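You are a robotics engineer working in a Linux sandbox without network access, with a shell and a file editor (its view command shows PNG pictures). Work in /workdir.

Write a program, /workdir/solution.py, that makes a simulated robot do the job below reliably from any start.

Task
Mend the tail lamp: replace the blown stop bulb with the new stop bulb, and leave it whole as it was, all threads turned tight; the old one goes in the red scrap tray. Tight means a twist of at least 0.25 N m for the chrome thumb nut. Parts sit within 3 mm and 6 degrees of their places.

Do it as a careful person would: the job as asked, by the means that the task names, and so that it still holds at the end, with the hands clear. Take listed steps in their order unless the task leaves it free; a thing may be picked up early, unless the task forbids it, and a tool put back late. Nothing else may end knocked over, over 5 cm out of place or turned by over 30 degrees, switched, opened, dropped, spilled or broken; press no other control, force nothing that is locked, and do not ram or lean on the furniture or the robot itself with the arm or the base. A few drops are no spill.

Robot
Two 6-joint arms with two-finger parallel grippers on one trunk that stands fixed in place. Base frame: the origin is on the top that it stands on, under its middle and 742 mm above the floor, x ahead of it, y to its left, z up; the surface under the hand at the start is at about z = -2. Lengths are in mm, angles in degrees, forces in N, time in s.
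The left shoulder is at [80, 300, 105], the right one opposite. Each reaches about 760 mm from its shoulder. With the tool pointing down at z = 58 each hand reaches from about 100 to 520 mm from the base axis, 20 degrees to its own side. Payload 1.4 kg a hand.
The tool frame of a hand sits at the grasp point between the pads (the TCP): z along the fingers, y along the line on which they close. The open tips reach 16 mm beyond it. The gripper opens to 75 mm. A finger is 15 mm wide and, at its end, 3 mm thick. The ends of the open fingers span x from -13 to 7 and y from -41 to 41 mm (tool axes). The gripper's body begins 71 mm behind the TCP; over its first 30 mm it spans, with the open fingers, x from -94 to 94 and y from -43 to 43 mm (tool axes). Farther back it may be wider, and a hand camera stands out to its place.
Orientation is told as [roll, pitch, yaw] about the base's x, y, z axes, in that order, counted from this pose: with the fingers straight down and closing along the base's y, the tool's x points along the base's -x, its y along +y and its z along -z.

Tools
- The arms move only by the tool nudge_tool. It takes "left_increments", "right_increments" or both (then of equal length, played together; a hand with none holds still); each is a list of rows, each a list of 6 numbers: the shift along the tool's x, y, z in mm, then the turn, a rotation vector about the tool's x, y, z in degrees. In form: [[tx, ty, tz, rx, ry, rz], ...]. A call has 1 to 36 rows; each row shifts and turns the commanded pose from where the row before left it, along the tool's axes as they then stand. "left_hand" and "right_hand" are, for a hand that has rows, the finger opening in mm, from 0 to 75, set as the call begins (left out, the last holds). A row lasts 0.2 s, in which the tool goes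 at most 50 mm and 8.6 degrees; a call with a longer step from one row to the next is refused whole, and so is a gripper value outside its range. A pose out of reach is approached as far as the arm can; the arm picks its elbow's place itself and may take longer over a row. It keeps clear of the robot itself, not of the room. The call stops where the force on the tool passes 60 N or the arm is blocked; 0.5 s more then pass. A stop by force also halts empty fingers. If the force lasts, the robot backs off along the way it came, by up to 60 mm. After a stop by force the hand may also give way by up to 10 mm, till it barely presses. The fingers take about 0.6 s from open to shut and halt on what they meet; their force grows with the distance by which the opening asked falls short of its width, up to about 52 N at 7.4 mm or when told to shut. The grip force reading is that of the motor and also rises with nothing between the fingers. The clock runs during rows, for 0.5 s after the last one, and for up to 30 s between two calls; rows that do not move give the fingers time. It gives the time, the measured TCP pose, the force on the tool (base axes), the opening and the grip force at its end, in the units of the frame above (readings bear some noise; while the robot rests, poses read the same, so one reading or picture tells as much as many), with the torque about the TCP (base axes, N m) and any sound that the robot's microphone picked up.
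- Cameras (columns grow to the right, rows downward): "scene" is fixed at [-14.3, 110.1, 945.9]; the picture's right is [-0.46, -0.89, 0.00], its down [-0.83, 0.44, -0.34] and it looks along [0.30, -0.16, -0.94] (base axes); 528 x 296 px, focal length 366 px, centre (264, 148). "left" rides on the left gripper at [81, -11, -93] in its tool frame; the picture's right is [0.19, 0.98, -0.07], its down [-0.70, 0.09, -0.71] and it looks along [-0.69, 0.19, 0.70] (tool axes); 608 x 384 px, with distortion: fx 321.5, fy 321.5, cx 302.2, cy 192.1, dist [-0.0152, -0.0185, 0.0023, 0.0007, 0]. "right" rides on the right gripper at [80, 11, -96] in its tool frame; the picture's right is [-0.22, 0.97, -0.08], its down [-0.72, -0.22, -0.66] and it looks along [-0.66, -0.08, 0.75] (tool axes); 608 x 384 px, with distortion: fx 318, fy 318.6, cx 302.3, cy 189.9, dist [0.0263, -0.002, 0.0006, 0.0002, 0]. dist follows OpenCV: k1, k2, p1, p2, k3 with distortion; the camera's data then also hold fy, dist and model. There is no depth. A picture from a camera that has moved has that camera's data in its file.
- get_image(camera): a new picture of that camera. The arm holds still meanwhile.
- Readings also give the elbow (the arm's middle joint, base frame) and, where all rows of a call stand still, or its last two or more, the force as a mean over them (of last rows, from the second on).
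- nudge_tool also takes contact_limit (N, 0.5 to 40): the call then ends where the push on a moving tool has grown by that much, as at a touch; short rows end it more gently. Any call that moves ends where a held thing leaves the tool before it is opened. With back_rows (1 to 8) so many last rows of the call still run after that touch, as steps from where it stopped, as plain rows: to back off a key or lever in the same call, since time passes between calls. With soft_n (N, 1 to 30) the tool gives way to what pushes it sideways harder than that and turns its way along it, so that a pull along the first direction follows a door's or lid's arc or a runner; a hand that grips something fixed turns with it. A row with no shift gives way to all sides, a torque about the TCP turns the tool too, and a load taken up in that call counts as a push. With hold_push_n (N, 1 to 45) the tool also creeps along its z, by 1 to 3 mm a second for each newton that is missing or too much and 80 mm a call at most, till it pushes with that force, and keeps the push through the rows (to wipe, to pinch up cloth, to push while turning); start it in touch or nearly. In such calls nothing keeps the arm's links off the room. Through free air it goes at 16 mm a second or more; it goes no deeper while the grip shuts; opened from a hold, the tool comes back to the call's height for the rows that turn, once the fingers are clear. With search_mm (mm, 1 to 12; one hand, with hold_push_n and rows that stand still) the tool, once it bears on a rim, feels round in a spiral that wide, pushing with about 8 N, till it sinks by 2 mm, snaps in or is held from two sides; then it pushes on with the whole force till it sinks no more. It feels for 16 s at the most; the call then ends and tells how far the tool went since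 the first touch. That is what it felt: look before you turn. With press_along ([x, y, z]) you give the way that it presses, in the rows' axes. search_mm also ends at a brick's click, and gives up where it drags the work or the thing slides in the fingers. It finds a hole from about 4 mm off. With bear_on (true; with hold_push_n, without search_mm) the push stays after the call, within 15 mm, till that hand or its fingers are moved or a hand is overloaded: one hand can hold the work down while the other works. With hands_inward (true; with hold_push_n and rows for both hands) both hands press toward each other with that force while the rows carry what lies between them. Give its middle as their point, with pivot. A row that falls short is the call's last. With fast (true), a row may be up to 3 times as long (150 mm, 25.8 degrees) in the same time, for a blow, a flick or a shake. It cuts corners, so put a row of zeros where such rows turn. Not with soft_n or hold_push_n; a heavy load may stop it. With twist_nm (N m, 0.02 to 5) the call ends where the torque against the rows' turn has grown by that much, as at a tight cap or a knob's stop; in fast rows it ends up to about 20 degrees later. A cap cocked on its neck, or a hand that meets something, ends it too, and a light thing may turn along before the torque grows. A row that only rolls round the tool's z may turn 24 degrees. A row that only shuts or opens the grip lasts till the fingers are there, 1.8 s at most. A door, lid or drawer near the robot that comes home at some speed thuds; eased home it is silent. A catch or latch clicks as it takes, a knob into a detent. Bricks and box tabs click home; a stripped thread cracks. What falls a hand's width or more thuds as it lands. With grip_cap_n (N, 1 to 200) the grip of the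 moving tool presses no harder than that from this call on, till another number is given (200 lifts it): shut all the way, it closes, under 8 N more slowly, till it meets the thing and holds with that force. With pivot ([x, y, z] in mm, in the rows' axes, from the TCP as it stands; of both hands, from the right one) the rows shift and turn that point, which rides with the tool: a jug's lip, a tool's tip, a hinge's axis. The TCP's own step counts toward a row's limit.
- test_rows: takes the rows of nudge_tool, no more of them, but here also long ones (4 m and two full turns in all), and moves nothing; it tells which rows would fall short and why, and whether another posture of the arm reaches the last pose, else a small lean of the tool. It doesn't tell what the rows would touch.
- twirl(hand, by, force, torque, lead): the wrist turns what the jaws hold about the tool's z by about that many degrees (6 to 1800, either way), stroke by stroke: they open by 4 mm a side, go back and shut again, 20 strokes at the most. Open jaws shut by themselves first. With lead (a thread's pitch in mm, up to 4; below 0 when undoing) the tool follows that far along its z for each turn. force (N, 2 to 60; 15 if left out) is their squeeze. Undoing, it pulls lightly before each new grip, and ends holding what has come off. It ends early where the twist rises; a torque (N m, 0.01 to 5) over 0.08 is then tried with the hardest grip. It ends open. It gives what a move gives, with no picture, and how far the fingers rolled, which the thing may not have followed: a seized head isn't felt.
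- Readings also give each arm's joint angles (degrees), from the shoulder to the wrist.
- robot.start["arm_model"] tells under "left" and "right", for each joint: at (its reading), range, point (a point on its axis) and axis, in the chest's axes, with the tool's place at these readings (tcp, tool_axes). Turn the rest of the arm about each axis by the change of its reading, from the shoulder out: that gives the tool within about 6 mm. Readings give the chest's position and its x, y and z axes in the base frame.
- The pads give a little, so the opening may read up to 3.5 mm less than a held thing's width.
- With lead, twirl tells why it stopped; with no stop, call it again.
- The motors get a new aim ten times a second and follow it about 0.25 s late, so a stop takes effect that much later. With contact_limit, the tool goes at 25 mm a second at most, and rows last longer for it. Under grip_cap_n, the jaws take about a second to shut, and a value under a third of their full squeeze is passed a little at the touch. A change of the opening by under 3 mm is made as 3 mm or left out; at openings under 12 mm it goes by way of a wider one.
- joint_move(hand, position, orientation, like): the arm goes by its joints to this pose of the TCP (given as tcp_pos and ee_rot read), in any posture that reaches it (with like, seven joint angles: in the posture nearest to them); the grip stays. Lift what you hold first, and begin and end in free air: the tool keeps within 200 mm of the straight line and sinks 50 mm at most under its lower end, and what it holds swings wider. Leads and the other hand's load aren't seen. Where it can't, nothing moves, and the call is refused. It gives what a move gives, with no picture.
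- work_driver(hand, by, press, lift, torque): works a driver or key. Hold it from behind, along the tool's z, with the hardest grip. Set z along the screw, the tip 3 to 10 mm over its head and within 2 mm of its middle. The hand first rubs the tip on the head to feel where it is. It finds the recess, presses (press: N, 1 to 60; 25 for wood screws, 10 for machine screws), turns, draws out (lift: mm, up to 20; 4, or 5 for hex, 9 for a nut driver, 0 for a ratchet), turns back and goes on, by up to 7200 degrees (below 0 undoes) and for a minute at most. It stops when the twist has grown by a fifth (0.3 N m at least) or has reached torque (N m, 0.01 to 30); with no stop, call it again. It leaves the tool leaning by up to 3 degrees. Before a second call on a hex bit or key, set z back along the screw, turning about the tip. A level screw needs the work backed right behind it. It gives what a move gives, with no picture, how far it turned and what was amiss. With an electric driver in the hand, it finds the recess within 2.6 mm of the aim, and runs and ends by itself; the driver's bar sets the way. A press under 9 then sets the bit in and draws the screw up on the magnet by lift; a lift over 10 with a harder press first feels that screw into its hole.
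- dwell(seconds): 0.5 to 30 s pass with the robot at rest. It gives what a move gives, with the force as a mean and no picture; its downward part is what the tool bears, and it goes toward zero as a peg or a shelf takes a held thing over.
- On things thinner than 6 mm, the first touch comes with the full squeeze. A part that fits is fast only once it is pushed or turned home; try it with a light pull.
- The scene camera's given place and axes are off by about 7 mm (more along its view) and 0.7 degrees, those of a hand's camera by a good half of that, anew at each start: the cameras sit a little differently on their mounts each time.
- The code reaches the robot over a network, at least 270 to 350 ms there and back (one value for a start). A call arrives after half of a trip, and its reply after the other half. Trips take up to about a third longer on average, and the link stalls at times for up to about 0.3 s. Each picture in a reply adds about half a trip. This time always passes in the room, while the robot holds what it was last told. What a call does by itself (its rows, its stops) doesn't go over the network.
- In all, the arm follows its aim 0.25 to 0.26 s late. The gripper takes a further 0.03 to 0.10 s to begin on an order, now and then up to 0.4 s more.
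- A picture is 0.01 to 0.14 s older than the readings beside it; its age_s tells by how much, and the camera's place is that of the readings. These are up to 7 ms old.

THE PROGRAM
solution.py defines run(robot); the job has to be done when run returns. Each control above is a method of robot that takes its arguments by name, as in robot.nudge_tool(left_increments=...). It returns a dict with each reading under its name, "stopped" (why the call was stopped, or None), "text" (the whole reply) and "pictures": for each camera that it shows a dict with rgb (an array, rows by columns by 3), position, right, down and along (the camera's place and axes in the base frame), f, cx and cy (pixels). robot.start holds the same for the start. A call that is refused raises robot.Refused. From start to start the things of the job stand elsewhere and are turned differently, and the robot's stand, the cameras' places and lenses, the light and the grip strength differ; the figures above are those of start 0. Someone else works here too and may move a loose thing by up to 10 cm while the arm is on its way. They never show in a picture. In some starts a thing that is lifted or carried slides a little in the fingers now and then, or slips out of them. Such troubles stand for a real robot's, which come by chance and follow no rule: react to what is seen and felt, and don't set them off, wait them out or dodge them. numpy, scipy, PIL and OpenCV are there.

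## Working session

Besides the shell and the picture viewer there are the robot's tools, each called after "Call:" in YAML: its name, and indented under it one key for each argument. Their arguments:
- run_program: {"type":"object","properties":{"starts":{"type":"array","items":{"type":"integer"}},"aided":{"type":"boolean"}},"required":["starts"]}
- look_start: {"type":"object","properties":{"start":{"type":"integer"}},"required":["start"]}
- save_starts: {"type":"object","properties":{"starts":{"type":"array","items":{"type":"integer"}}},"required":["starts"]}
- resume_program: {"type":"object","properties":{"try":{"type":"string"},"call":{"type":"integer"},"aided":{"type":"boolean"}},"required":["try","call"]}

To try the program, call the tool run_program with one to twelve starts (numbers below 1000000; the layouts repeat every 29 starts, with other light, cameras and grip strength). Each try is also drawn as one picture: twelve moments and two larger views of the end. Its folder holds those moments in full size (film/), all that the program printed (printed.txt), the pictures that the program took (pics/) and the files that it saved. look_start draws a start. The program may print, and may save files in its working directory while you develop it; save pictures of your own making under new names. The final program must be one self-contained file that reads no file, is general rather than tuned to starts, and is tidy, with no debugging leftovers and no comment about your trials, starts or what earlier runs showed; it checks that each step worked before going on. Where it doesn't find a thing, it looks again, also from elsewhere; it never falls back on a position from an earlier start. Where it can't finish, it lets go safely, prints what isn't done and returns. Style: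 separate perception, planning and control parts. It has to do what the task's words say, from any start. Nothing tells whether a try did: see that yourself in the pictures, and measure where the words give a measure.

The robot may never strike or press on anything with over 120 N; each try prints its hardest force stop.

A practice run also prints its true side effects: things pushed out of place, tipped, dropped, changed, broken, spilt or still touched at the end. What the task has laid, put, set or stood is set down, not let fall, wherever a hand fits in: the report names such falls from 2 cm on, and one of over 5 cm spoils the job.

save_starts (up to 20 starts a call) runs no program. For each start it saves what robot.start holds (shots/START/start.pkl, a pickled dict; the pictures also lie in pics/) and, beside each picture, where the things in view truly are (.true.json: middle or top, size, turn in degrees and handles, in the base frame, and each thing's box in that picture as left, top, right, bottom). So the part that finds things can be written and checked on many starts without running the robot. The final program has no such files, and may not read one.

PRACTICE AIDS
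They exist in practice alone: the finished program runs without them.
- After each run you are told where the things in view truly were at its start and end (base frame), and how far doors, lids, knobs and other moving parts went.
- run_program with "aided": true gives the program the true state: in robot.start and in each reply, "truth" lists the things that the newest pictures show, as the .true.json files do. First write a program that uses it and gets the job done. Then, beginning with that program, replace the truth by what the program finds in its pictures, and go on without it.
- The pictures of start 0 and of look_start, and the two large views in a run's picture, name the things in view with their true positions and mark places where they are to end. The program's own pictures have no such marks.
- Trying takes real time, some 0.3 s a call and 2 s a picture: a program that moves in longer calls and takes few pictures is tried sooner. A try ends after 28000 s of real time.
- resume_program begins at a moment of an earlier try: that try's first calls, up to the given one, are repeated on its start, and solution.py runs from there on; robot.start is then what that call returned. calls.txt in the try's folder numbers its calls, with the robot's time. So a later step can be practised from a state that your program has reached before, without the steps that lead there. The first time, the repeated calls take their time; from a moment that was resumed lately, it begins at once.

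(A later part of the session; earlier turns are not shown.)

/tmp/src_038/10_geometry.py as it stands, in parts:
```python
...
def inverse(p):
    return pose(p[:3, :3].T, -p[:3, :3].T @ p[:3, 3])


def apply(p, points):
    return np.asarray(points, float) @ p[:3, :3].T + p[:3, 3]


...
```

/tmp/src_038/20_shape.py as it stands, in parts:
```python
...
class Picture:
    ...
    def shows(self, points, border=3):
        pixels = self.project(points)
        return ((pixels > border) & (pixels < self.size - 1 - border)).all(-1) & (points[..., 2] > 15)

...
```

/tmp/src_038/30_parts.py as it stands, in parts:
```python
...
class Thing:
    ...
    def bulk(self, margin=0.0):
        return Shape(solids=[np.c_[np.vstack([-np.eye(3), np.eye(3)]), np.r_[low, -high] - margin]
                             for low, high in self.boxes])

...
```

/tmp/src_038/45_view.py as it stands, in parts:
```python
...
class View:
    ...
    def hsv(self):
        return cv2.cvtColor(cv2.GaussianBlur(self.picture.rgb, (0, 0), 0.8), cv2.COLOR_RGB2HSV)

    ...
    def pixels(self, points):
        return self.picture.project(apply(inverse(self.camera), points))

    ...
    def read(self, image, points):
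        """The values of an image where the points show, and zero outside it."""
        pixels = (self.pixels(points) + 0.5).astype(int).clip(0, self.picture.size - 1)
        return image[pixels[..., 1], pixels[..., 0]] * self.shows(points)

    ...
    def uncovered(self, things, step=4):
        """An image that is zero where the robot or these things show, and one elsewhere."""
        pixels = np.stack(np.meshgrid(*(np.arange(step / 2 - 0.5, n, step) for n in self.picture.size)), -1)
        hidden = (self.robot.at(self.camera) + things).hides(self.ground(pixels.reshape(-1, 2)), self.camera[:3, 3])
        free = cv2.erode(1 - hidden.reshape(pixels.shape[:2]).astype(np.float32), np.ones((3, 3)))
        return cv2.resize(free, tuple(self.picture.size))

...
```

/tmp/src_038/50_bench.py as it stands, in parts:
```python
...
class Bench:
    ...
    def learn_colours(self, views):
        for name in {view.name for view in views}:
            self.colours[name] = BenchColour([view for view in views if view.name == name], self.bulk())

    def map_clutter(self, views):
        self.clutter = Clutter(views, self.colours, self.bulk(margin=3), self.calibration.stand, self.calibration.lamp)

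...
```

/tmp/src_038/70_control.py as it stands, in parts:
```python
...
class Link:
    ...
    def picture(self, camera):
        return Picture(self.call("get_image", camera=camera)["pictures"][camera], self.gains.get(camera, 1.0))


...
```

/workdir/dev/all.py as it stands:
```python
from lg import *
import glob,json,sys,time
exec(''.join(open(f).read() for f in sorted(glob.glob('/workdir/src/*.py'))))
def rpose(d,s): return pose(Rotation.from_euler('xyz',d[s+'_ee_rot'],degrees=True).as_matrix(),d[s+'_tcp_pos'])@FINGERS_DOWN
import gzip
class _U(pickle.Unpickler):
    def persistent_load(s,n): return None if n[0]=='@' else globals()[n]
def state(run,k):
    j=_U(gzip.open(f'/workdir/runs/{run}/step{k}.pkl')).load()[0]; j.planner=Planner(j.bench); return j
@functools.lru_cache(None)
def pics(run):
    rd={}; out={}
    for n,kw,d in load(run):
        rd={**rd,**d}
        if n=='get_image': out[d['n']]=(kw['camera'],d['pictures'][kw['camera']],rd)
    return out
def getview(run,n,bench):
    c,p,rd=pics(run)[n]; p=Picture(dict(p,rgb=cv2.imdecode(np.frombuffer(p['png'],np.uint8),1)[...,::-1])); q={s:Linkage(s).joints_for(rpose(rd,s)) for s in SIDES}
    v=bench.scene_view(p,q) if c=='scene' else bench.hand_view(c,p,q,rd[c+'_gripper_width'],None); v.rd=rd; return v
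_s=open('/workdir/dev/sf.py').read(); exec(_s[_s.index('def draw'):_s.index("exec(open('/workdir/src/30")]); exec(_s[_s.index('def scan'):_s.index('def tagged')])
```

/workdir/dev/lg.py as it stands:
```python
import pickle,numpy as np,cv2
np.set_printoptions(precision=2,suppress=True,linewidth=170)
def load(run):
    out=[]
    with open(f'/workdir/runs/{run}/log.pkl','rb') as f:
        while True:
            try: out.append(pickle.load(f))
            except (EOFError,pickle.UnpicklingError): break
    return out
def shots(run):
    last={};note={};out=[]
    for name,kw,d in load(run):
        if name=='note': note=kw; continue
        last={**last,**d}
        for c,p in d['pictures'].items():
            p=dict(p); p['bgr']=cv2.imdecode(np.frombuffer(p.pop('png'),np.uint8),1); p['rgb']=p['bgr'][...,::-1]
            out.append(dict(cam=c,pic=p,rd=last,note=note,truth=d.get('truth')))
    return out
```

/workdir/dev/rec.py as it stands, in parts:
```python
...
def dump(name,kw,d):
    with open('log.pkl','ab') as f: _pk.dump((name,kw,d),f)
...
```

```bash
cd /workdir && timeout 300 python3 dev/o.py 038_start236 2 1 608x384 245:- 254:- 263:- 2>&1 | tail -3; grep -n "^hover\|^release\|^find\|^STEP" runs/038_start236/trace.txt | head -30 | cut -c1-150; cat dev/h6.py
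```

```text
1:STEP 0 find the lamp, the tray and the new bulb call 0 t 0.0 cpu 1
61:STEP 1 take off the nut at the amber end call 38 t 112.3 cpu 51
153:hover nut at the amber end [130. 110.   0.] tilt 0.0 yaw -86.0 q [ 69.  -2. 124.  60.  90. -21.]
158:release nut at the amber end [129.9 108.9   0.8] tilt 0.2 yaw -86.1 vs seat [-105.73   29.12  -60.41]
164:STEP 2 take off the nut at the red end call 112 t 341.8 cpu 61
282:hover nut at the red end [ 320. -200.    0.] tilt 0.0 yaw -56.0 q [ 13.   7. 115.  57.  91.  69.]
287:release nut at the red end [ 318.5 -199.9    1.4] tilt 0.3 yaw -56.0 vs seat [ 66.79 -51.87 -59.88]
293:STEP 3 take off the surround call 207 t 634.4 cpu 71
317:hover surround [ 310. -310.    0.] tilt 0.0 yaw 139.0 q [ -8.   5. 115.  60.  91.  32.]
323:release surround [ 315.2 -310.9    2. ] tilt 0.7 yaw 138.9 vs seat [  71.46 -276.86  -50.42]
329:STEP 4 take off the red lens call 229 t 685.8 cpu 79
354:hover red lens [ 240. -440.    0.] tilt 0.0 yaw 154.0 q [-36.   0. 118.  60.  91. -12.]
367:hover red lens [ 310. -440.    0.] tilt 0.0 yaw 139.0 q [-31.  12. 104.  62.  91.   9.]
375:release red lens [ 309.9 -440.8   10.6] tilt 0.5 yaw 138.9 vs seat [  63.47 -367.42  -38.66]
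381:STEP 5 scrap the blown bulb call 263 t 758.5 cpu 88
411:hover blown bulb [244.8 170.6  32.2] tilt 45.0 yaw -120.0 q [71. 24. 97. 14. 98.  8.]
415:release blown bulb [247.3 176.5  30.8] tilt 47.1 yaw -120.1 vs seat [  0.8  249.82 -34.92]
424:STEP 6 put in the new bulb call 288 t 823.3 cpu 121
453:hover new bulb [ 160.  -180.    11.8] tilt 81.0 yaw -56.0 q [ 66. -20. 137.  62.  91. -59.]
458:release new bulb [ 160.1 -180.3   13.4] tilt 81.0 yaw -55.2 vs seat [ -86.33 -107.11  -52.17]
489:hover new bulb [246.5 -73.3  65.7] tilt 0.0 yaw 109.0 q [ 27.  -7. 125.  47.  36. -75.]
511:release new bulb [246.5 -73.2  68. ] tilt 0.4 yaw 109.0 vs seat [ 0.01 -0.    2.51]
540:release new bulb [246.5 -72.6  66.3] tilt 0.5 yaw -56.0 vs seat [0.03 0.59 0.73]
546:STEP 7 put back the red lens call 364 t 1008.0 cpu 152
575:hover red lens [246.5 -73.2  49.1] tilt 0.0 yaw -86.0 q [ 57.  13.  92.  74.  92. -37.]
598:release red lens [247.  -75.5  48.8] tilt 0.3 yaw -86.4 vs seat [ 0.54 -2.32 -0.25]
604:STEP 8 put back the surround call 399 t 1082.7 cpu 161
633:hover surround [243.7 -34.   52.2] tilt 0.0 yaw -86.0 q [ 61.  20.  83.  76.  92. -33.]
652:release surround [243.1 -34.6  52.1] tilt 0.4 yaw -86.0 vs seat [-0.61 -0.59 -0.04]
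658:STEP 9 put back the nut at the red end call 431 t 1150.6 cpu 174
from all import *
from all import _U
np.set_printoptions(suppress=True,precision=0,linewidth=200)
out=[]
for run in sorted(glob.glob('/workdir/runs/'+sys.argv[1]+'_*')):
    run=run.split('/')[-1]; j,_,n1,G=_U(gzip.open(f'/workdir/runs/{run}/step1.pkl')).load(); b=j.bench
    t=next(t for _,_,d in load(run) for t in d.get('truth') or [] if 'block' in t['name'])
    s=t['size']; F=G@flat_pose(*t['centre'],t['yaw']); c=apply(F,lattice(*[(-s/2,s/2) for s in ((s[2],s[0],s[0]) if t['tilt'] else s)])); c2=apply(F,lattice(*[(-s/2,s/2) for s in ((s[0],s[2],s[0]) if t['tilt'] else s)]))
    V=[getview(run,n,b) for n in pics(run) if n<=n1]; b.map_clutter(V); C=b.clutter
    if C.distance(c2).max()<C.distance(c).max(): c=c2
    print(run,C.distance(c).max().round(),'room',C.room(c).max().round())
    im=cv2.applyColorMap((np.sqrt(C.heights/320)*255).clip(0,255).astype(np.uint8),cv2.COLORMAP_JET)[::-1,::-1]; im=cv2.resize(im,None,fx=2,fy=2,interpolation=0)
    for p in np.vstack([apply(t.pose,t.cloud()) for t in b.things()]+[c]): cv2.circle(im,(int((720-p[1])*.2+1),int((690-p[0])*.2+1)),0,(255,255,255),-1)
    out.append(im); pics.cache_clear()
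out+=[out[0]*0]*(-len(out)%4)
cv2.imwrite('/workdir/dev/m.png',np.vstack([np.hstack(out[i:i+4]) for i in range(0,len(out),4)]))
```

View /workdir/dev/m.png

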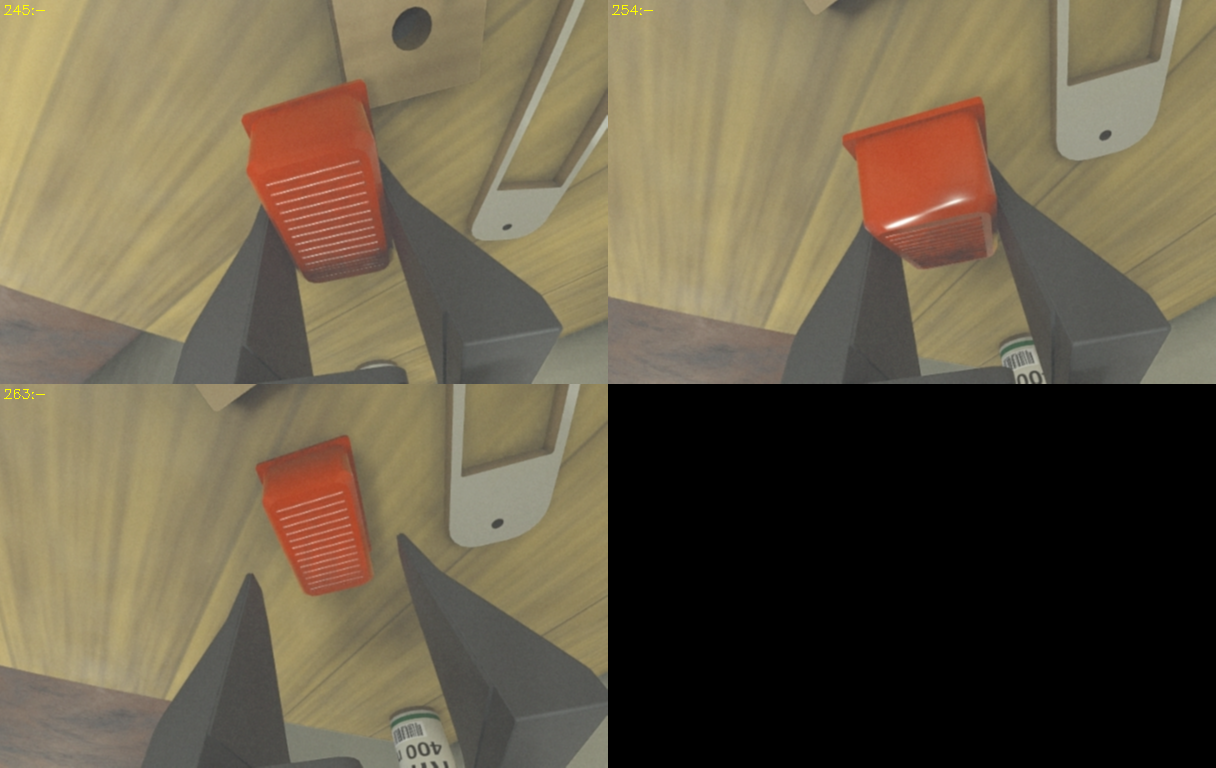

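```bash
cd /workdir && timeout 560 python3 dev/h6.py '03[4-8]' 2>&1 | tail -30; sed -n 1,175p src/45_view.py
```

```text
034_start175 4.0 room 0.0
034_start202 -5.0 room 0.0
034_start205 -5.0 room 0.0
034_start207 -5.0 room 0.0
034_start209 -5.0 room 0.0
034_start211 -0.0 room 0.0
034_start213 -5.0 room 0.0
034_start215 -5.0 room 0.0
Traceback (most recent call last):
  File "/workdir/dev/h6.py", line 6, in <module>
    run=run.split('/')[-1]; j,_,n1,G=_U(gzip.open(f'/workdir/runs/{run}/step1.pkl')).load(); b=j.bench
                                        ~~~~~~~~~^^^^^^^^^^^^^^^^^^^^^^^^^^^^^^^^^^
FileNotFoundError: [Errno 2] No such file or directory: '/workdir/runs/035_start290/step1.pkl'
# ======================================================================
# Perception: finding things
# ======================================================================

class View:
    """A picture with its camera's pose on the bench.

    robot is the robot's bulk in the camera's axes, and joints are those of the arm that bears the camera.
    """

    def __init__(self, name, picture, camera, robot=Shape(), joints=None):
        self.name, self.picture, self.camera, self.robot, self.joints = name, picture, camera, robot, joints
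        self.shows_load = False

    @bulky
    def hsv(self):
        return cv2.cvtColor(cv2.GaussianBlur(self.picture.rgb, (0, 0), 0.8), cv2.COLOR_RGB2HSV)

    @bulky
    def pallor(self):
        return self.hsv[..., 2] * (1 - self.hsv[..., 1])

    @bulky
    def tint(self):
        """The logarithms of red over green and of green over blue, which shadows hardly change."""
        reach = 3 if self.name == "scene" else 5
        even = cv2.medianBlur(self.picture.rgb, reach)
        return -np.diff(np.log(cv2.GaussianBlur(even, (0, 0), reach / 5) + 4), axis=2)

    @bulky
    def warmth(self):
        return self.tint.sum(2)

    def pixels(self, points):
        return self.picture.project(apply(inverse(self.camera), points))

    def shows(self, points):
        return self.picture.shows(apply(inverse(self.camera), points))

    def read(self, image, points):
        """The values of an image where the points show, and zero outside it."""
        pixels = (self.pixels(points) + 0.5).astype(int).clip(0, self.picture.size - 1)
        return image[pixels[..., 1], pixels[..., 0]] * self.shows(points)

    def ground(self, pixels, height=0.0):
        """Where the rays through the pixels come down to that height."""
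        rays, eye = self.picture.rays(pixels) @ self.camera[:3, :3].T, self.camera[:3, 3]
        return eye + rays * (height - eye[2]) / np.minimum(rays[:, 2:], -0.02)

    def uncovered(self, things, step=4):
        """An image that is zero where the robot or these things show, and one elsewhere."""
        pixels = np.stack(np.meshgrid(*(np.arange(step / 2 - 0.5, n, step) for n in self.picture.size)), -1)
        hidden = (self.robot.at(self.camera) + things).hides(self.ground(pixels.reshape(-1, 2)), self.camera[:3, 3])
        free = cv2.erode(1 - hidden.reshape(pixels.shape[:2]).astype(np.float32), np.ones((3, 3)))
        return cv2.resize(free, tuple(self.picture.size))

    def coloured(self, hue, spread, saturation):
        return ((1 - ramp(np.abs(wrap(self.hsv[..., 0] - hue)), spread, spread + 5))
                * ramp(self.hsv[..., 1], saturation - 0.08, saturation + 0.08))

    def fit(self, shape, guess, spread, others=Shape(), tries=4):
        """Fits a shape near a pose on the bench; the result's pose is on the bench too."""
        back = inverse(self.camera)
        spread = np.diag(spread) if np.ndim(spread) == 1 else spread
        fit = Fit(self.picture, shape, back @ guess, spread, self.robot + others.at(back), tries)
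        fit.pose = self.camera @ fit.place
        return fit


def find_lamp(view):
    """The pose of the whole lamp, from an amber patch with a red one beside it, or None."""
    bright = view.hsv[..., 2] / np.median(view.hsv[..., 2])
    amber = view.coloured(29, 14, 0.62) * ramp(bright, 0.9, 1.3)
    red = view.coloured(359, 18, 0.55)
    top = lattice(np.linspace(-30, 30, 5), (-16, 0, 16), [Housing.PLATE_TOP + 28])
    spots = lattice(range(60, 520, 5), range(-420, 420, 5), [0])
    shares = view.read(amber, spots[:, None] + np.vstack([ring(r, top[0, 2], corners=8) for r in (8, 18)])).mean(1)
    spots = spots[np.argsort(-shares)[:250]]
    guesses = []
    for yaw in range(0, 360, 6):
        near, far = (spots[:, None] + apply(turn(Z, yaw), top + x * X) for x in (0, 2 * Housing.SOCKET_X))
        scores = view.read(amber, near).mean(1) * view.read(red, far).mean(1)
        guesses += [(score, flat_pose(*spot, yaw) @ shift(Housing.SOCKET_X, 0, -5))
                    for score, spot in zip(scores, spots) if score > 0.25]
    if not guesses:
        return None
    best = max(score for score, _ in guesses)
    mean = np.mean([guess for score, guess in guesses if score > 0.85 * best], axis=0)
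    fit = view.fit(Lamp(np.eye(4)).shape(), flat_pose(*mean[:3, 3], heading(mean[:3, 0])), [6, 6, 15, 1, 1, 4])
    if fit.match < 0.3:
        return None
    middle = view.ground(view.pixels(apply(fit.pose, 60 * Z)), 55)[0]
    return flat_pose(middle[0], middle[1], -5, heading(fit.pose[:3, 0]))


class BenchColour:
    """The tint of the bare bench in one camera."""

    def __init__(self, views, things):
        points = lattice(range(80, 360, 8), range(-480, 480, 8), [0])
        tints = np.vstack([np.stack([view.read(view.tint[..., k], points) for k in (0, 1)], 1)
                           [view.read(view.uncovered(things), points) > 0.99] for view in views])
        self.mean, self.weight = np.median(tints, axis=0), np.eye(2) / 0.04 ** 2
        for _ in range(4):
            usual = tints[self._oddness(tints) < 2.6]
            self.mean = usual.mean(0)
            values, axes = np.linalg.eigh(np.cov(usual.T))
            self.weight = axes / (values + np.square([0.005, 0.025])) @ axes.T

    def _oddness(self, tints):
        return np.sqrt(((tints - self.mean) @ self.weight * (tints - self.mean)).sum(-1))

    def bare(self, view):
        """An image that is one where the bare bench shows."""
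        return 1 - ramp(self._oddness(view.tint), 2.7, 4.3)

    def surely_bare(self, view):
        """As bare, without the patches that are brighter than the bench round them, as wooden things are."""
        bare, value = self.bare(view), cv2.GaussianBlur(view.hsv[..., 2], (0, 0), 1)
        shrink = 1 / 4 if view.name == "scene" else 1 / 12
        small = cv2.resize(value * bare + np.median(value[bare > 0.5]) * (1 - bare) if bare.max() > 0.5 else value,
                           None, fx=shrink, fy=shrink, interpolation=cv2.INTER_AREA)
        usual = cv2.resize(ndimage.percentile_filter(small, 62, 19), tuple(view.picture.size))
        return cv2.blur(bare * (1 - ramp(value / (usual + 1), 1.13, 1.2)), (3, 3))

    def covered(self, view):
        """An image that is true where something shows that is no mere shadow."""
        return self._oddness(view.tint) > 7


class Search:
    """Looks for one loose thing in one view, by its colour and its figure against the bench."""

    def __init__(self, view, thing, bare, others):
        """bare is the image of the bare bench, others the bulk of the other things."""
        self.view, self.thing, self.others = view, thing, others
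        self.valid = view.uncovered(others)
        self.tinted = self.valid * thing.colour(view)
        self.like, self.bare = self.tinted * (1 - bare), self.valid * bare
        self.inside, self.around = thing.size * thing.INSIDE, thing.size * thing.AROUND

    def scores(self, place, offsets=np.zeros((1, 3))):
        """From 0 to 1: how well it would match at that pose, moved by each of the offsets."""
        inside, around = (offsets[:, None] + apply(place, points) for points in (self.inside, self.around))
        like, seen = (self.view.read(image, inside).mean(1) for image in (self.like, self.valid))
        bare, rim = (self.view.read(image, around).mean(1) for image in (self.bare, self.valid))
        return ((like / (seen + 0.03) * (bare + 0.02) / (rim + 0.05)) ** 2 * ramp(seen, 0.15, 0.5)
                * self.thing.likeness(self.view, place, offsets))

    def candidates(self, middle, radius):
        """Rough poses within radius of a point, the best first, each with its score."""
        rest = self.thing.lying()
        spots = np.mgrid[-radius:radius:3.0, -radius:radius:3.0, 0:1].reshape(3, -1).T
        spots = spots[np.linalg.norm(spots, axis=1) < radius] + [middle[0], middle[1], 0]
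        heart = spots + apply(rest, self.inside[0]) * Z
        spots = spots[(self.view.read(self.like, heart) > 0.6) & (spots[:, 0] > 20)]
        if np.ptp(self.inside[:, 1]) < 25:
            spots = spots[self.view.read(self.valid - self.bare, spots[:, None] + ring(30, 10)).mean(1) < 0.55]
        spots = spots[np.random.default_rng(0).permutation(len(spots))[:1200]]
        rests = [turn(Z, yaw) @ rest for yaw in range(0, 360, self.thing.YAW_STEP)]
        offsets = np.array([spots - apply(place, self.inside[0]) * (X + Y) for place in rests])
        scores = np.array([self.scores(place, some) for place, some in zip(rests, offsets)])
        found = []
        while len(found) < 3 and scores.max(initial=0) > 0.25:
            best = np.unravel_index(scores.argmax(), scores.shape)
            near = np.linalg.norm(offsets - offsets[best], axis=2) < 40
            yaws = wrap((np.arange(len(rests)) - best[0]) * self.thing.YAW_STEP)[:, None] + 0 * scores
            top = near & (np.abs(yaws) < 35) & (scores > 0.93 * scores[best])
            found.append((flat_pose(*offsets[top].mean(0), yaws[top].mean()) @ rests[best[0]], scores[best]))
            scores[near] = 0
        return found

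    def fit(self, shape, guess):
        spread = self.thing.steadied(spread_about(inverse(pose(guess[:3, :3])), self.thing.DOUBT))
        return self.view.fit(shape, guess, spread, self.others)
```

```bash
cd /workdir && timeout 560 python3 dev/h6.py '03[6-8]' 2>&1 | tail -30; sed -n '/^class Clutter/,$p' src/45_view.py
```

```text
036_start219 1.0 room 0.0
036_start306 1.0 room 0.0
037_start219 1.0 room 0.0
037_start221 -5.0 room 0.0
037_start223 -1.0 room 0.0
037_start224 -5.0 room 0.0
037_start226 -5.0 room 0.0
037_start227 137.0 room 128.0
037_start228 -5.0 room 0.0
037_start229 -1.0 room 0.0
038_start224 8.0 room 0.0
038_start232 -5.0 room 0.0
038_start234 -5.0 room 0.0
038_start235 -5.0 room 0.0
038_start236 -2.0 room 3.0
038_start238 -5.0 room 0.0
038_start240 35.0 room 40.0
038_start242 -5.0 room 0.0
class Clutter:
    """How high unknown things stand on the bench, carved out by the rays that reach the bare bench."""

    CELL, CORNER, CELLS = 10.0, np.array([0.0, -720, 0]), (70, 145, 32)
    UNSEEN_HEIGHT, LEAFLET_SLOPE, LEAFLET_WIDTH = 60.0, 1.4, 430.0

    def __init__(self, views, colours, known, stand, lamp):
        """known is the bulk of the things that are tracked one by one; stand and lamp are poses."""
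        self.points = self.CORNER + self.CELL * np.moveaxis(np.indices(self.CELLS), 0, -1)
        self.floor = self.points[:, :, 0]
        free, blocked, votes, voters = np.zeros((4, *self.CELLS))
        for view in views:
            seen = view.read(view.uncovered(known), self.points)
            bare = view.read(colours[view.name].surely_bare(view), self.points)
            free += seen * (2 * bare - 1) > 0.7
            blocked += (seen * (1 - 2 * bare) > 0.5) * (0.5 if view.name == "scene" else 1)
            votes, voters = votes + seen * (1 - bare), voters + seen
        solid = (np.cumsum(free, axis=2) == 0) & (blocked > 0)
        heights = (solid * (self.points[..., 2] + self.CELL)).max(2)
        heights = np.minimum(heights, ndimage.grey_opening(heights, 3) + self.UNSEEN_HEIGHT)
        self.bare = free[..., 0] > 0
        self.unseen = ~self.bare & (blocked[..., 0] < 2)
        heights[self.unseen] = self.UNSEEN_HEIGHT
        ahead, aside, _ = np.moveaxis(apply(inverse(stand), self.floor), -1, 0)
        footplates = (ahead < 125) & (np.abs(np.abs(aside) - 295) < 135)
        self.heights = np.where(footplates, heights.clip(None, self.CELL), heights)
        self.leaflet = self._lean_leaflet(lamp[:3, 3])
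        near_known = self._under(known, 6)
        self._swell(~(self.bare | self.unseen | footplates | near_known | self._under(self.leaflet, 6)))
        self._add_slabs((votes / (voters + 0.5))[..., 2], ~(footplates | self._under(known, 3)))
        self.heights[near_known & self.unseen | self._under(known, 1)] = 0
        self._measure()

    def _under(self, bulk, cells):
        covered = bulk.hides(self.floor.reshape(-1, 3) - 20 * Z, 1e5 * Z).reshape(self.CELLS[:2])
        return ndimage.binary_dilation(covered, iterations=cells)

    def _swell(self, cells):
        """Gives small things back what views that are a little off have carved away from them."""
        disc = np.hypot(*np.mgrid[-2:3, -2:3]) < 2.5
        swollen = ndimage.grey_dilation(cells * np.minimum(self.heights + 15, 80), footprint=disc)
        self.heights, self.bare = np.maximum(self.heights, swollen), self.bare & (swollen == 0)

    def _add_slabs(self, shares, cells):
        """Adds low things that are so like the bench that only a share of the views shows their tops."""
        patches, _ = ndimage.label(ndimage.uniform_filter(shares, 3) > 0.33)
        sizes = np.bincount(patches.ravel())[patches]
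        slabs = ndimage.binary_dilation(ndimage.binary_opening(cells & (sizes < 100)), iterations=2)
        self.heights, self.bare = np.maximum(self.heights, 30.0 * slabs), self.bare & ~slabs

    def _measure(self):
        self.field = self.CELL * (ndimage.distance_transform_edt(self.points[..., 2] >= self.heights[..., None]) - 0.5)
        self.elbow_room = self.CELL * ndimage.distance_transform_edt(self.bare)

    def _lean_leaflet(self, lamp):
        """Takes a long straight foot of something tall near the lamp for that of the leaflet, which leans away.

        Sets the heights behind it to its slope, and returns its bulk.
        """
        floor = self.floor
        foot = floor[ndimage.binary_dilation(self.bare) & ~self.bare & (np.linalg.norm(floor, axis=2) < 620)
                     & ndimage.binary_dilation(self.heights > 200, iterations=2)]
        lines = [(np.abs((foot - point) @ turn(Z, yaw)[:3, 0]) < 7, yaw)
                 for yaw in range(-70, 71, 2) for point in foot[::3] if point @ turn(Z, yaw)[:3, 0] > 200]
        nearness = 1 - 0.8 * ramp(np.linalg.norm(foot - lamp, axis=1), 300, 450)
        on_line, yaw = max(lines, key=lambda line: line[0] @ nearness, default=(np.zeros(0), 0))
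        if on_line.sum() < 15:
            return Shape()
        frame = flat_pose(*foot[on_line].mean(0), yaw) @ shift(-self.CELL)
        left, right = np.percentile(apply(inverse(frame), foot[on_line])[:, 1], [2, 98])
        behind, along, _ = np.moveaxis(apply(inverse(frame), floor), -1, 0)
        beyond, slope = np.maximum(left - along, along - right), self.LEAFLET_SLOPE * behind.clip(0) + 10
        missing = max(60, self.LEAFLET_WIDTH + left - right)
        covered = (beyond < missing) & (behind > -30)
        self.heights[covered] = np.minimum(self.heights, slope + 45 * (beyond > 60))[covered]
        covered = (beyond < np.minimum(behind + 20, min(missing, 110))) & (behind > 5)
        self.heights[covered], self.bare[covered] = slope[covered], False
        wedge = Shape.solid(lattice([0, 200], [left, right], [0]), lattice([200], [left, right], [280]))
        return wedge.at(frame).blank()

    def look_up(self, table, points):
        where = np.moveaxis((points - self.CORNER) / self.CELL, -1, 0)[:table.ndim]
        return ndimage.map_coordinates(table, where, order=1, mode="nearest")

    def fill_in(self, view, colour, known):
        """Clears the places that were out of sight so far and that now show bare or hold a known thing."""
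        bare = view.read(view.uncovered(known) * colour.surely_bare(view), self.floor) > 0.85
        self.heights[self.unseen & (bare | self._under(known, 3))] = 0
        self._measure()

    def pare(self, region):
        """Takes a cell's width off all sides of what stands in that region."""
        self.heights = np.where(self._under(region, 1), ndimage.grey_erosion(self.heights, 3), self.heights)
        self._measure()

    def add(self, middle, radius, height):
        """Notes that something has turned up there."""
        cells = np.linalg.norm((self.floor - middle)[..., :2], axis=-1) <= radius
        self.heights, self.bare = np.maximum(self.heights, cells * height), self.bare & ~cells
        self._measure()

    def distance(self, points):
        return self.look_up(self.field, points)

    def room(self, points):
        """How far the bench was seen bare all round the points."""
        return self.look_up(self.elbow_room, points)
```

View /workdir/dev/m.png

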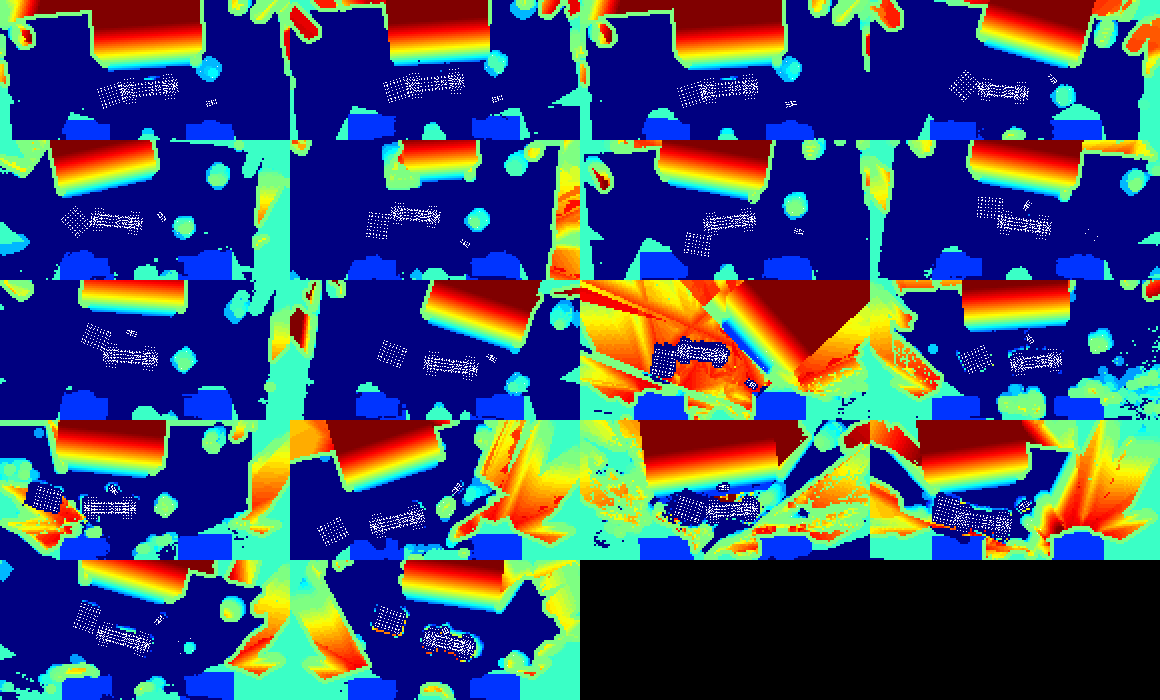

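```bash
cd /workdir && cat dev/all.py
```

```text
from lg import *
import glob,json,sys,time
exec(''.join(open(f).read() for f in sorted(glob.glob('/workdir/src/*.py'))))
def rpose(d,s): return pose(Rotation.from_euler('xyz',d[s+'_ee_rot'],degrees=True).as_matrix(),d[s+'_tcp_pos'])@FINGERS_DOWN
import gzip
class _U(pickle.Unpickler):
    def persistent_load(s,n): return None if n[0]=='@' else globals()[n]
def state(run,k):
    j=_U(gzip.open(f'/workdir/runs/{run}/step{k}.pkl')).load()[0]; j.planner=Planner(j.bench); return j
@functools.lru_cache(None)
def pics(run):
    rd={}; out={}
    for n,kw,d in load(run):
        rd={**rd,**d}
        if n=='get_image': out[d['n']]=(kw['camera'],d['pictures'][kw['camera']],rd)
    return out
def getview(run,n,bench):
    c,p,rd=pics(run)[n]; p=Picture(dict(p,rgb=cv2.imdecode(np.frombuffer(p['png'],np.uint8),1)[...,::-1])); q={s:Linkage(s).joints_for(rpose(rd,s)) for s in SIDES}
    v=bench.scene_view(p,q) if c=='scene' else bench.hand_view(c,p,q,rd[c+'_gripper_width'],None); v.rd=rd; return v
_s=open('/workdir/dev/sf.py').read(); exec(_s[_s.index('def draw'):_s.index("exec(open('/workdir/src/30")]); exec(_s[_s.index('def scan'):_s.index('def tagged')])
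```

```bash
cd /workdir && python3 - <<'EOF'
s=open('dev/all.py').read()
s=s.replace("def getview(run,n,bench):","def getview(run,n,bench,gains={}):").replace("1)[...,::-1])); q=","1)[...,::-1]),gains.get(c,1.0)); q=")
open('dev/all.py','w').write(s)
s=open('dev/h6.py').read()
s=s.replace("getview(run,n,b)","getview(run,n,b,getattr(j.link,'gains',{}))")
open('dev/h6.py','w').write(s)
EOF
timeout 560 python3 dev/h6.py '038' 2>&1 | tail -30; ls -d runs/0[2-3]*_start* | wc -l; ls runs/0[2-3]*_start*/step1.pkl | wc -l; sed -n '/^class Picture/,/^class Fit/p' src/20_shape.py; grep -n "def white_balance" -A16 src/*.py | cut -d- -f3-
```

```text
038_start224 8.0 room 0.0
038_start232 -5.0 room 0.0
038_start234 -5.0 room 0.0
038_start235 -5.0 room 0.0
038_start236 -2.0 room 3.0
038_start238 -5.0 room 0.0
038_start240 35.0 room 40.0
038_start242 -5.0 room 0.0
84
66
class Picture:
    """One camera picture: its optics, its edges and its colours, which are multiplied by gains."""

    DIRECTIONS = 12

    def __init__(self, data, gains=1.0):
        self.raw, self.gains = np.ascontiguousarray(data["rgb"]), gains
        self.size = np.array(self.raw.shape[1::-1])
        self.focal = np.array([data["f"], data.get("fy", data["f"])], float)
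        self.centre = np.array([data["cx"], data["cy"]], float) - 0.5
        self.dist = np.array(data.get("dist", np.zeros(5)), float)
        u, _, vt = np.linalg.svd(np.array([data["right"], data["down"], data["along"]]).T)
        self.stated = pose(u @ vt, data["position"])
        self.grain = float(min(np.median(np.linalg.norm(s, axis=2)) for s in self.slopes))

    @property
    def rgb(self):
        return (self.raw * self.gains).astype(np.float32)

    @bulky
    def slopes(self):
        tone = cv2.GaussianBlur(np.log(self.rgb + 30), (0, 0), 0.7)
        return [cv2.Scharr(tone, -1, *order, scale=1 / 32) for order in ((1, 0), (0, 1))]

    def project(self, points):
        """Pixels of points given in the camera's axes."""
        flat = (points[..., :2] / np.maximum(points[..., 2:], 1)).clip(-1.6, 1.6)
        x, y = flat[..., 0], flat[..., 1]
        k1, k2, p1, p2, k3 = self.dist
        r2 = np.minimum(x * x + y * y, 2.6)
        gain = 1 + r2 * (k1 + r2 * (k2 + r2 * k3))
        bent = np.stack([x * gain + 2 * p1 * x * y + p2 * (r2 + 2 * x * x),
                         y * gain + 2 * p2 * x * y + p1 * (r2 + 2 * y * y)], -1)
        return bent * self.focal + self.centre

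    def rays(self, pixels):
        """Unit rays, in the camera's axes, through pixels."""
        bent = (np.asarray(pixels, float).reshape(-1, 1, 2) - self.centre) / self.focal
        flat = cv2.undistortPoints(bent, np.eye(3), self.dist)[:, 0]
        return unit(np.c_[flat, np.ones(len(flat))])

    def shows(self, points, border=3):
        pixels = self.project(points)
        return ((pixels > border) & (pixels < self.size - 1 - border)).all(-1) & (points[..., 2] > 15)

    @staticmethod
    def sample(image, pixels):
        grid = np.atleast_3d(pixels.T).T if pixels.ndim < 3 else pixels
        values = cv2.remap(image, np.ascontiguousarray(grid, np.float32), None, cv2.INTER_LINEAR,
                           borderMode=cv2.BORDER_REPLICATE)
        return values.reshape(pixels.shape[:-1] + image.shape[2:])

    def clarity(self, strength):
        """From 0 for an edge lost in the grain to 1 for a plain one."""
        excess = np.maximum(strength - 1.3 * self.grain, 0)
        return excess / (excess + self.grain + 0.006)

    @bulky
    def nearness(self):
        """For a wide and a narrow reach and each direction: how near a clear edge is."""
        wide, narrow = result = np.zeros((2, self.DIRECTIONS, *self.raw.shape[:2]), np.float16)
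        dx, dy = np.meshgrid(np.arange(-4, 5), np.arange(-4, 5))
        for n, a in enumerate(np.arange(self.DIRECTIONS) * np.pi / self.DIRECTIONS):
            c, s = float(np.cos(a)), float(np.sin(a))
            kernel = np.exp(-(dx * c + dy * s) ** 2 / 0.5 - (dy * c - dx * s) ** 2 / 7).astype(np.float32)
            gx, gy = (cv2.filter2D(slope, -1, kernel / kernel.sum()) for slope in self.slopes)
            across = np.sqrt(np.square(gx * c + gy * s) @ np.ones(3, np.float32))
            along = np.sqrt(np.square(gy * c - gx * s) @ np.ones(3, np.float32))
            beside = [cv2.warpAffine(across, np.float32([[1, 0, k * c], [0, 1, k * s]]), tuple(self.size))
                      for k in (-1, 1)]
            near = self.clarity(across) * ((across >= np.maximum(*beside)) & (across > 2.2 * along))
            narrow[n] = cv2.GaussianBlur(cv2.dilate(near, np.ones((3, 3))), (0, 0), 0.9)
            for _ in range(6):
                near = np.maximum(near, 0.8 * cv2.dilate(near, np.ones((3, 3))))
            wide[n] = near
        return result

    def edges_across(self, pixels, normals, reach):
        """Offset along each normal to the likeliest edge within reach, and its clarity."""
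        steps = np.arange(-reach - 0.5, reach + 0.75, 0.5)
        tangents = normals @ [[0, 1], [-1, 0]]
        line = pixels[:, None] + steps[:, None] * normals[:, None]
        gx, gy = (sum(self.sample(slope, line + k * tangents[:, None]) for k in (-1.4, 0, 1.4)) / 3
                  for slope in self.slopes)
        across, along = (np.linalg.norm(gx * v[:, 0, None, None] + gy * v[:, 1, None, None], axis=2)
                         for v in (normals, tangents))
        across = cv2.GaussianBlur(across, (3, 1), 0)
        before, here, after = across[:, :-2], across[:, 1:-1], across[:, 2:]
        clarity = self.clarity(here) * ((here > before) & (here >= after) & (here > 1.5 * along[:, 1:-1]))
        offsets = steps[1:-1] + (0.25 * (after - before) / np.maximum(2 * here - before - after, 1e-9)).clip(-1, 1)
        best = np.arange(len(pixels)), (clarity * np.exp(-(offsets / reach) ** 2)).argmax(1)
        return offsets[best], clarity[best]


class Trace:
    """A shape's visible outline in a picture, and how it moves with the shape's pose."""

    def __init__(self, picture, shape, place, screen):
        points, tangents = shape.outline(inverse(place)[:3, 3])
        seen = apply(place, points)
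        keep = picture.shows(seen) & ~screen.hides(seen, np.zeros(3))
        self.points, tangents, seen = points[keep], tangents[keep], seen[keep]
        self.pixels = picture.project(seen)
        by_axis = np.stack([picture.project(seen + 0.01 * axis) - self.pixels for axis in place[:3, :3].T], 2) * 100
        self.normals = unit(np.einsum("nij,nj->ni", by_axis, tangents)) @ [[0, 1], [-1, 0]]
        self.motion = np.concatenate([by_axis, np.radians(np.cross(self.points[:, None], by_axis))], 2)


class Fit:
src/40_calibration.py:77:def white_balance(picture, mount, opening):
    """The gains that take out a hand camera's colour cast, from the grey of the fingers."""
    faces = lattice([7], np.outer([1, -1], opening / 2 + np.arange(2, 6)).ravel(), range(-34, -10, 2))
    columns, rows = (picture.project(apply(inverse(mount), faces)) + 0.5).astype(int).clip(0, picture.size - 1).T
    gains = FINGER_COLOUR / (np.median(cv2.GaussianBlur(picture.rgb, (0, 0), 1)[rows, columns], axis=0) + 1)
    return np.clip(gains / gains.mean(), 0.85, 1.15)


class Sighting:
    """The lamp as one hand camera saw it at given joint readings."""

    PLAY = np.array([0.7, 0.7, 0.5, 0.2, 0.2, 0.2])

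    def __init__(self, side, q, in_tool, information, size):
        self.side, self.q, self.in_tool, self.size = side, q, in_tool, size
        carry = spread_about(inverse(in_tool), np.ones(6))
        information = carry.T @ information @ carry
```

View /workdir/dev/m.png

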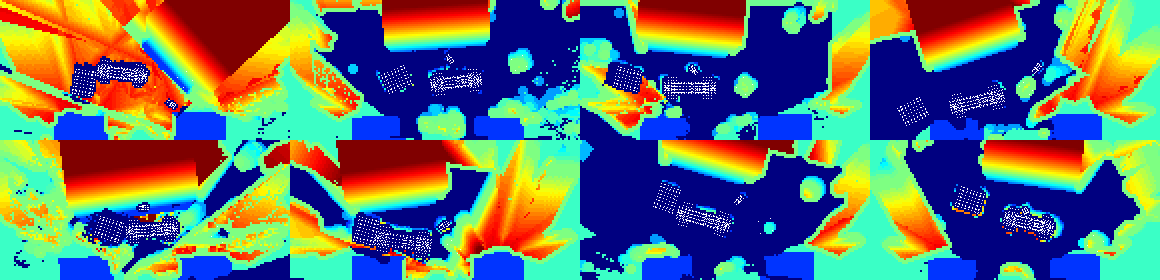

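```bash
cd /workdir && sed -i 's/; b.map_clutter(V); C=b.clutter/; b.learn_colours(V[:7]); b.map_clutter(V); C=b.clutter/' dev/h6.py && sed -i "s#^    run=run.split('/')\[-1\]; j,#    if not glob.glob(run+'/step1.pkl'): continue\n&#" dev/h6.py && timeout 570 python3 dev/h6.py '03[238]' 2>&1 | tail -30
```

```text
032_start133 -5.0 room 0.0
032_start143 -5.0 room 0.0
032_start144 2.0 room 0.0
032_start159 -5.0 room 0.0
032_start164 -5.0 room 0.0
032_start167 -5.0 room 0.0
033_start175 4.0 room 0.0
033_start177 -5.0 room 0.0
033_start180 3.0 room 0.0
033_start184 40.0 room 45.0
033_start186 -5.0 room 0.0
033_start188 -5.0 room 0.0
033_start191 5.0 room 0.0
033_start202 -5.0 room 0.0
038_start224 -5.0 room 0.0
038_start232 -5.0 room 0.0
038_start234 -5.0 room 0.0
038_start235 -5.0 room 0.0
038_start236 46.0 room 51.0
038_start238 40.0 room 2.0
038_start240 21.0 room 25.0
038_start242 -5.0 room 0.0
```

View /workdir/dev/m.png

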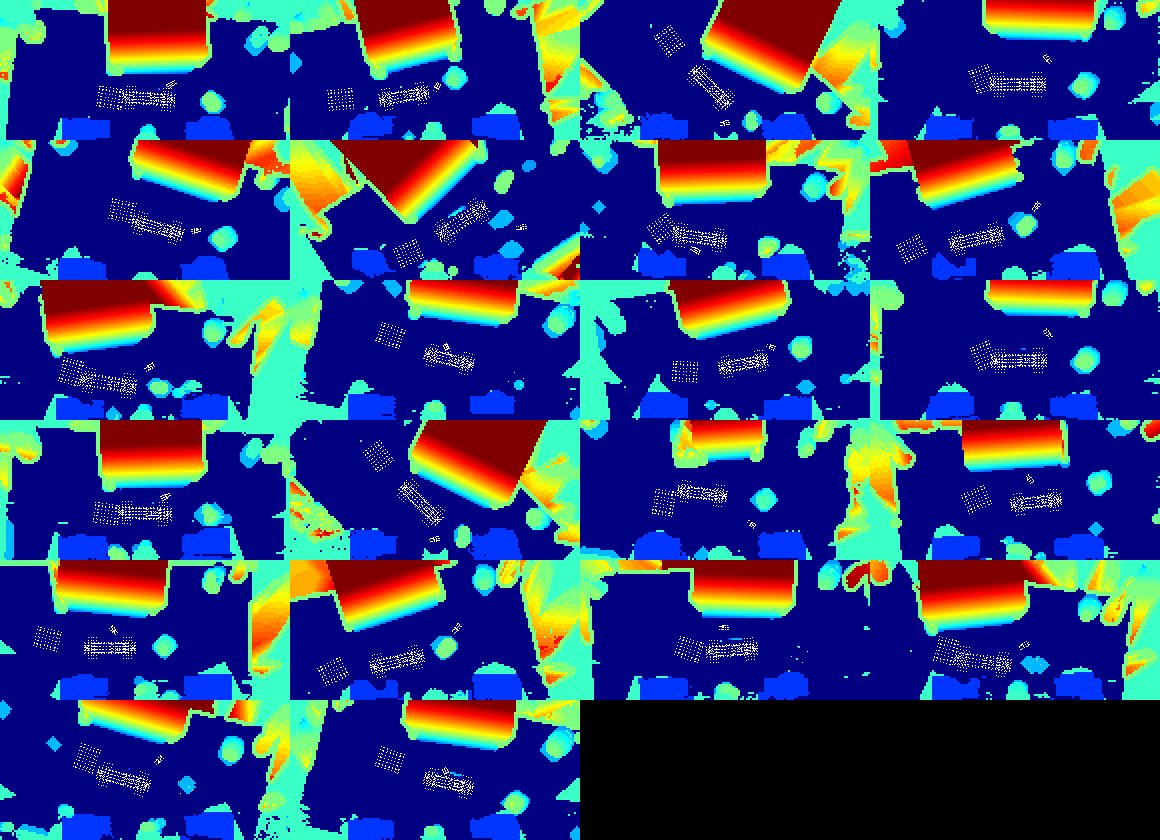

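```bash
cd /workdir && cat > dev/h7.py <<'EOF'
from all import *
from all import _U
out=[]
for run in sys.argv[1:]:
    j,_,n1,G=_U(gzip.open(f'/workdir/runs/{run}/step1.pkl')).load(); b=j.bench
    t=next(t for _,_,d in load(run) for t in d.get('truth') or [] if 'block' in t['name'])
    c=apply(G,np.array(t['centre'],float)); print(run,t['size'],t['tilt'],c.round())
    row=[]
    for n in pics(run):
        if n>n1: break
        v=getview(run,n,b)
        if v.shows(c) and len(row)<7:
            p=v.pixels(c); d=apply(inverse(v.camera),c)[2]; r=75*v.picture.focal[0]/d
            M=np.float32([[r/90,0,p[0]-r],[0,r/90,p[1]-r]])
            im=cv2.warpAffine(v.picture.raw[...,::-1],M,(180,180),flags=cv2.WARP_INVERSE_MAP|cv2.INTER_CUBIC).copy()
            cv2.putText(im,f'{n} {v.name} {d:.0f}',(2,12),0,.4,(0,255,255)); row.append(im)
    out.append(np.hstack(row+[row[0]*0]*(7-len(row)))); pics.cache_clear()
cv2.imwrite('/workdir/dev/m.png',np.vstack(out))
EOF
python3 dev/h7.py 033_start184 037_start227 038_start236 038_start238 038_start240
```

```text
033_start184 [57.0, 57.0, 23.0] 0 [ 193. -405.   11.]
037_start227 [61.0, 61.0, 24.0] 90 [ 220. -383.   31.]
038_start236 [59.0, 59.0, 24.0] 0 [ 223. -374.   12.]
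038_start238 [64.0, 64.0, 26.0] 90 [160. -97.  33.]
038_start240 [61.0, 61.0, 25.0] 0 [ 265. -201.   12.]
```

View /workdir/dev/m.png

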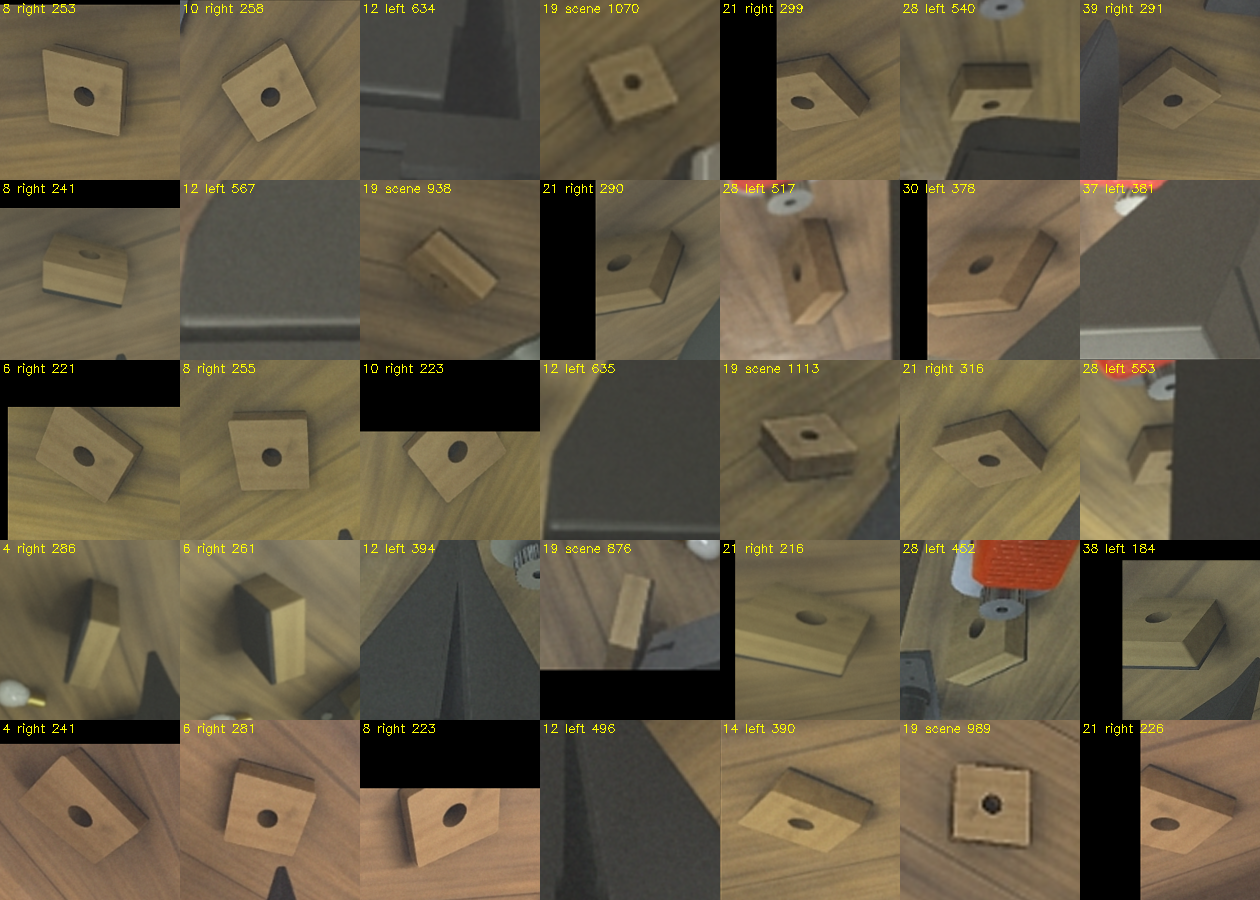

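```bash
cd /workdir && sed -n 1,116p src/10_geometry.py | grep -n "def \|^[A-Z]" ; cat > dev/h8.py <<'EOF'
from all import *
from all import _U
import os
# cache rectified plans for quick trials
for run in sorted(glob.glob('/workdir/runs/0[23]*_start*')):
    name=run.split('/')[-1]
    if not glob.glob(run+'/step1.pkl') or glob.glob('/tmp/blk/*'+name[3:]+'.pkl'): continue
    try:
        j,_,n1,G=_U(gzip.open(f'{run}/step1.pkl')).load(); b=j.bench
        t=next(t for _,_,d in load(name) for t in d.get('truth') or [] if 'block' in t['name'])
        V=[getview(name,n,b) for n in pics(name) if n<=n1]
        if len(V)<8: continue
        b.learn_colours(V[:7]); b.map_clutter(V)
        out=dict(t=t,c=apply(G,np.array(t['centre'],float)),G=G,heights=b.clutter.heights,names=[v.name for v in V])
        for h in (24,60):
            plane=np.moveaxis(np.mgrid[60:560:3.,-600:600:3.,h:h+1],0,-1)[:,:,0]
            out[h]=[np.stack([v.read(im(v),plane) for v in V],2).astype(np.float16) for im in (lambda v:np.log(v.hsv[...,2]+30),lambda v:v.uncovered(b.bulk(margin=3)+b.clutter.leaflet))]
        os.makedirs('/tmp/blk',exist_ok=True); pickle.dump(out,open(f'/tmp/blk/{name}.pkl','wb'))
    except Exception as e: print(name,repr(e)[:80])
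    pics.cache_clear()
EOF
timeout 570 python3 dev/h8.py 2>&1 | tail; ls /tmp/blk | wc -l
```

```text
3:The arms' readings are too rough for the small parts, so all is measured against the lamp: each
23:X, Y, Z = np.eye(3)
26:def pose(axes=np.eye(3), origin=(0, 0, 0)):
33:def shift(x=0.0, y=0.0, z=0.0):
37:def cross_matrix(v):
41:def turn(axis, angle):
46:def inverse(p):
50:def apply(p, points):
54:def unit(v):
58:def from_step(step):
66:def step_between(a, b):
72:def heading(v):
76:def wrap(angle, period=360.0):
80:def angle_between(a, b):
84:def flat_pose(x, y, z, yaw):
88:def raised(p, height):
92:def distance(a, b):
97:def ramp(value, low, high):
101:def lattice(xs, ys, zs):
105:def distance_to_rod(points, a, b, radius):
110:def spread_about(frame, sigmas):
44
```

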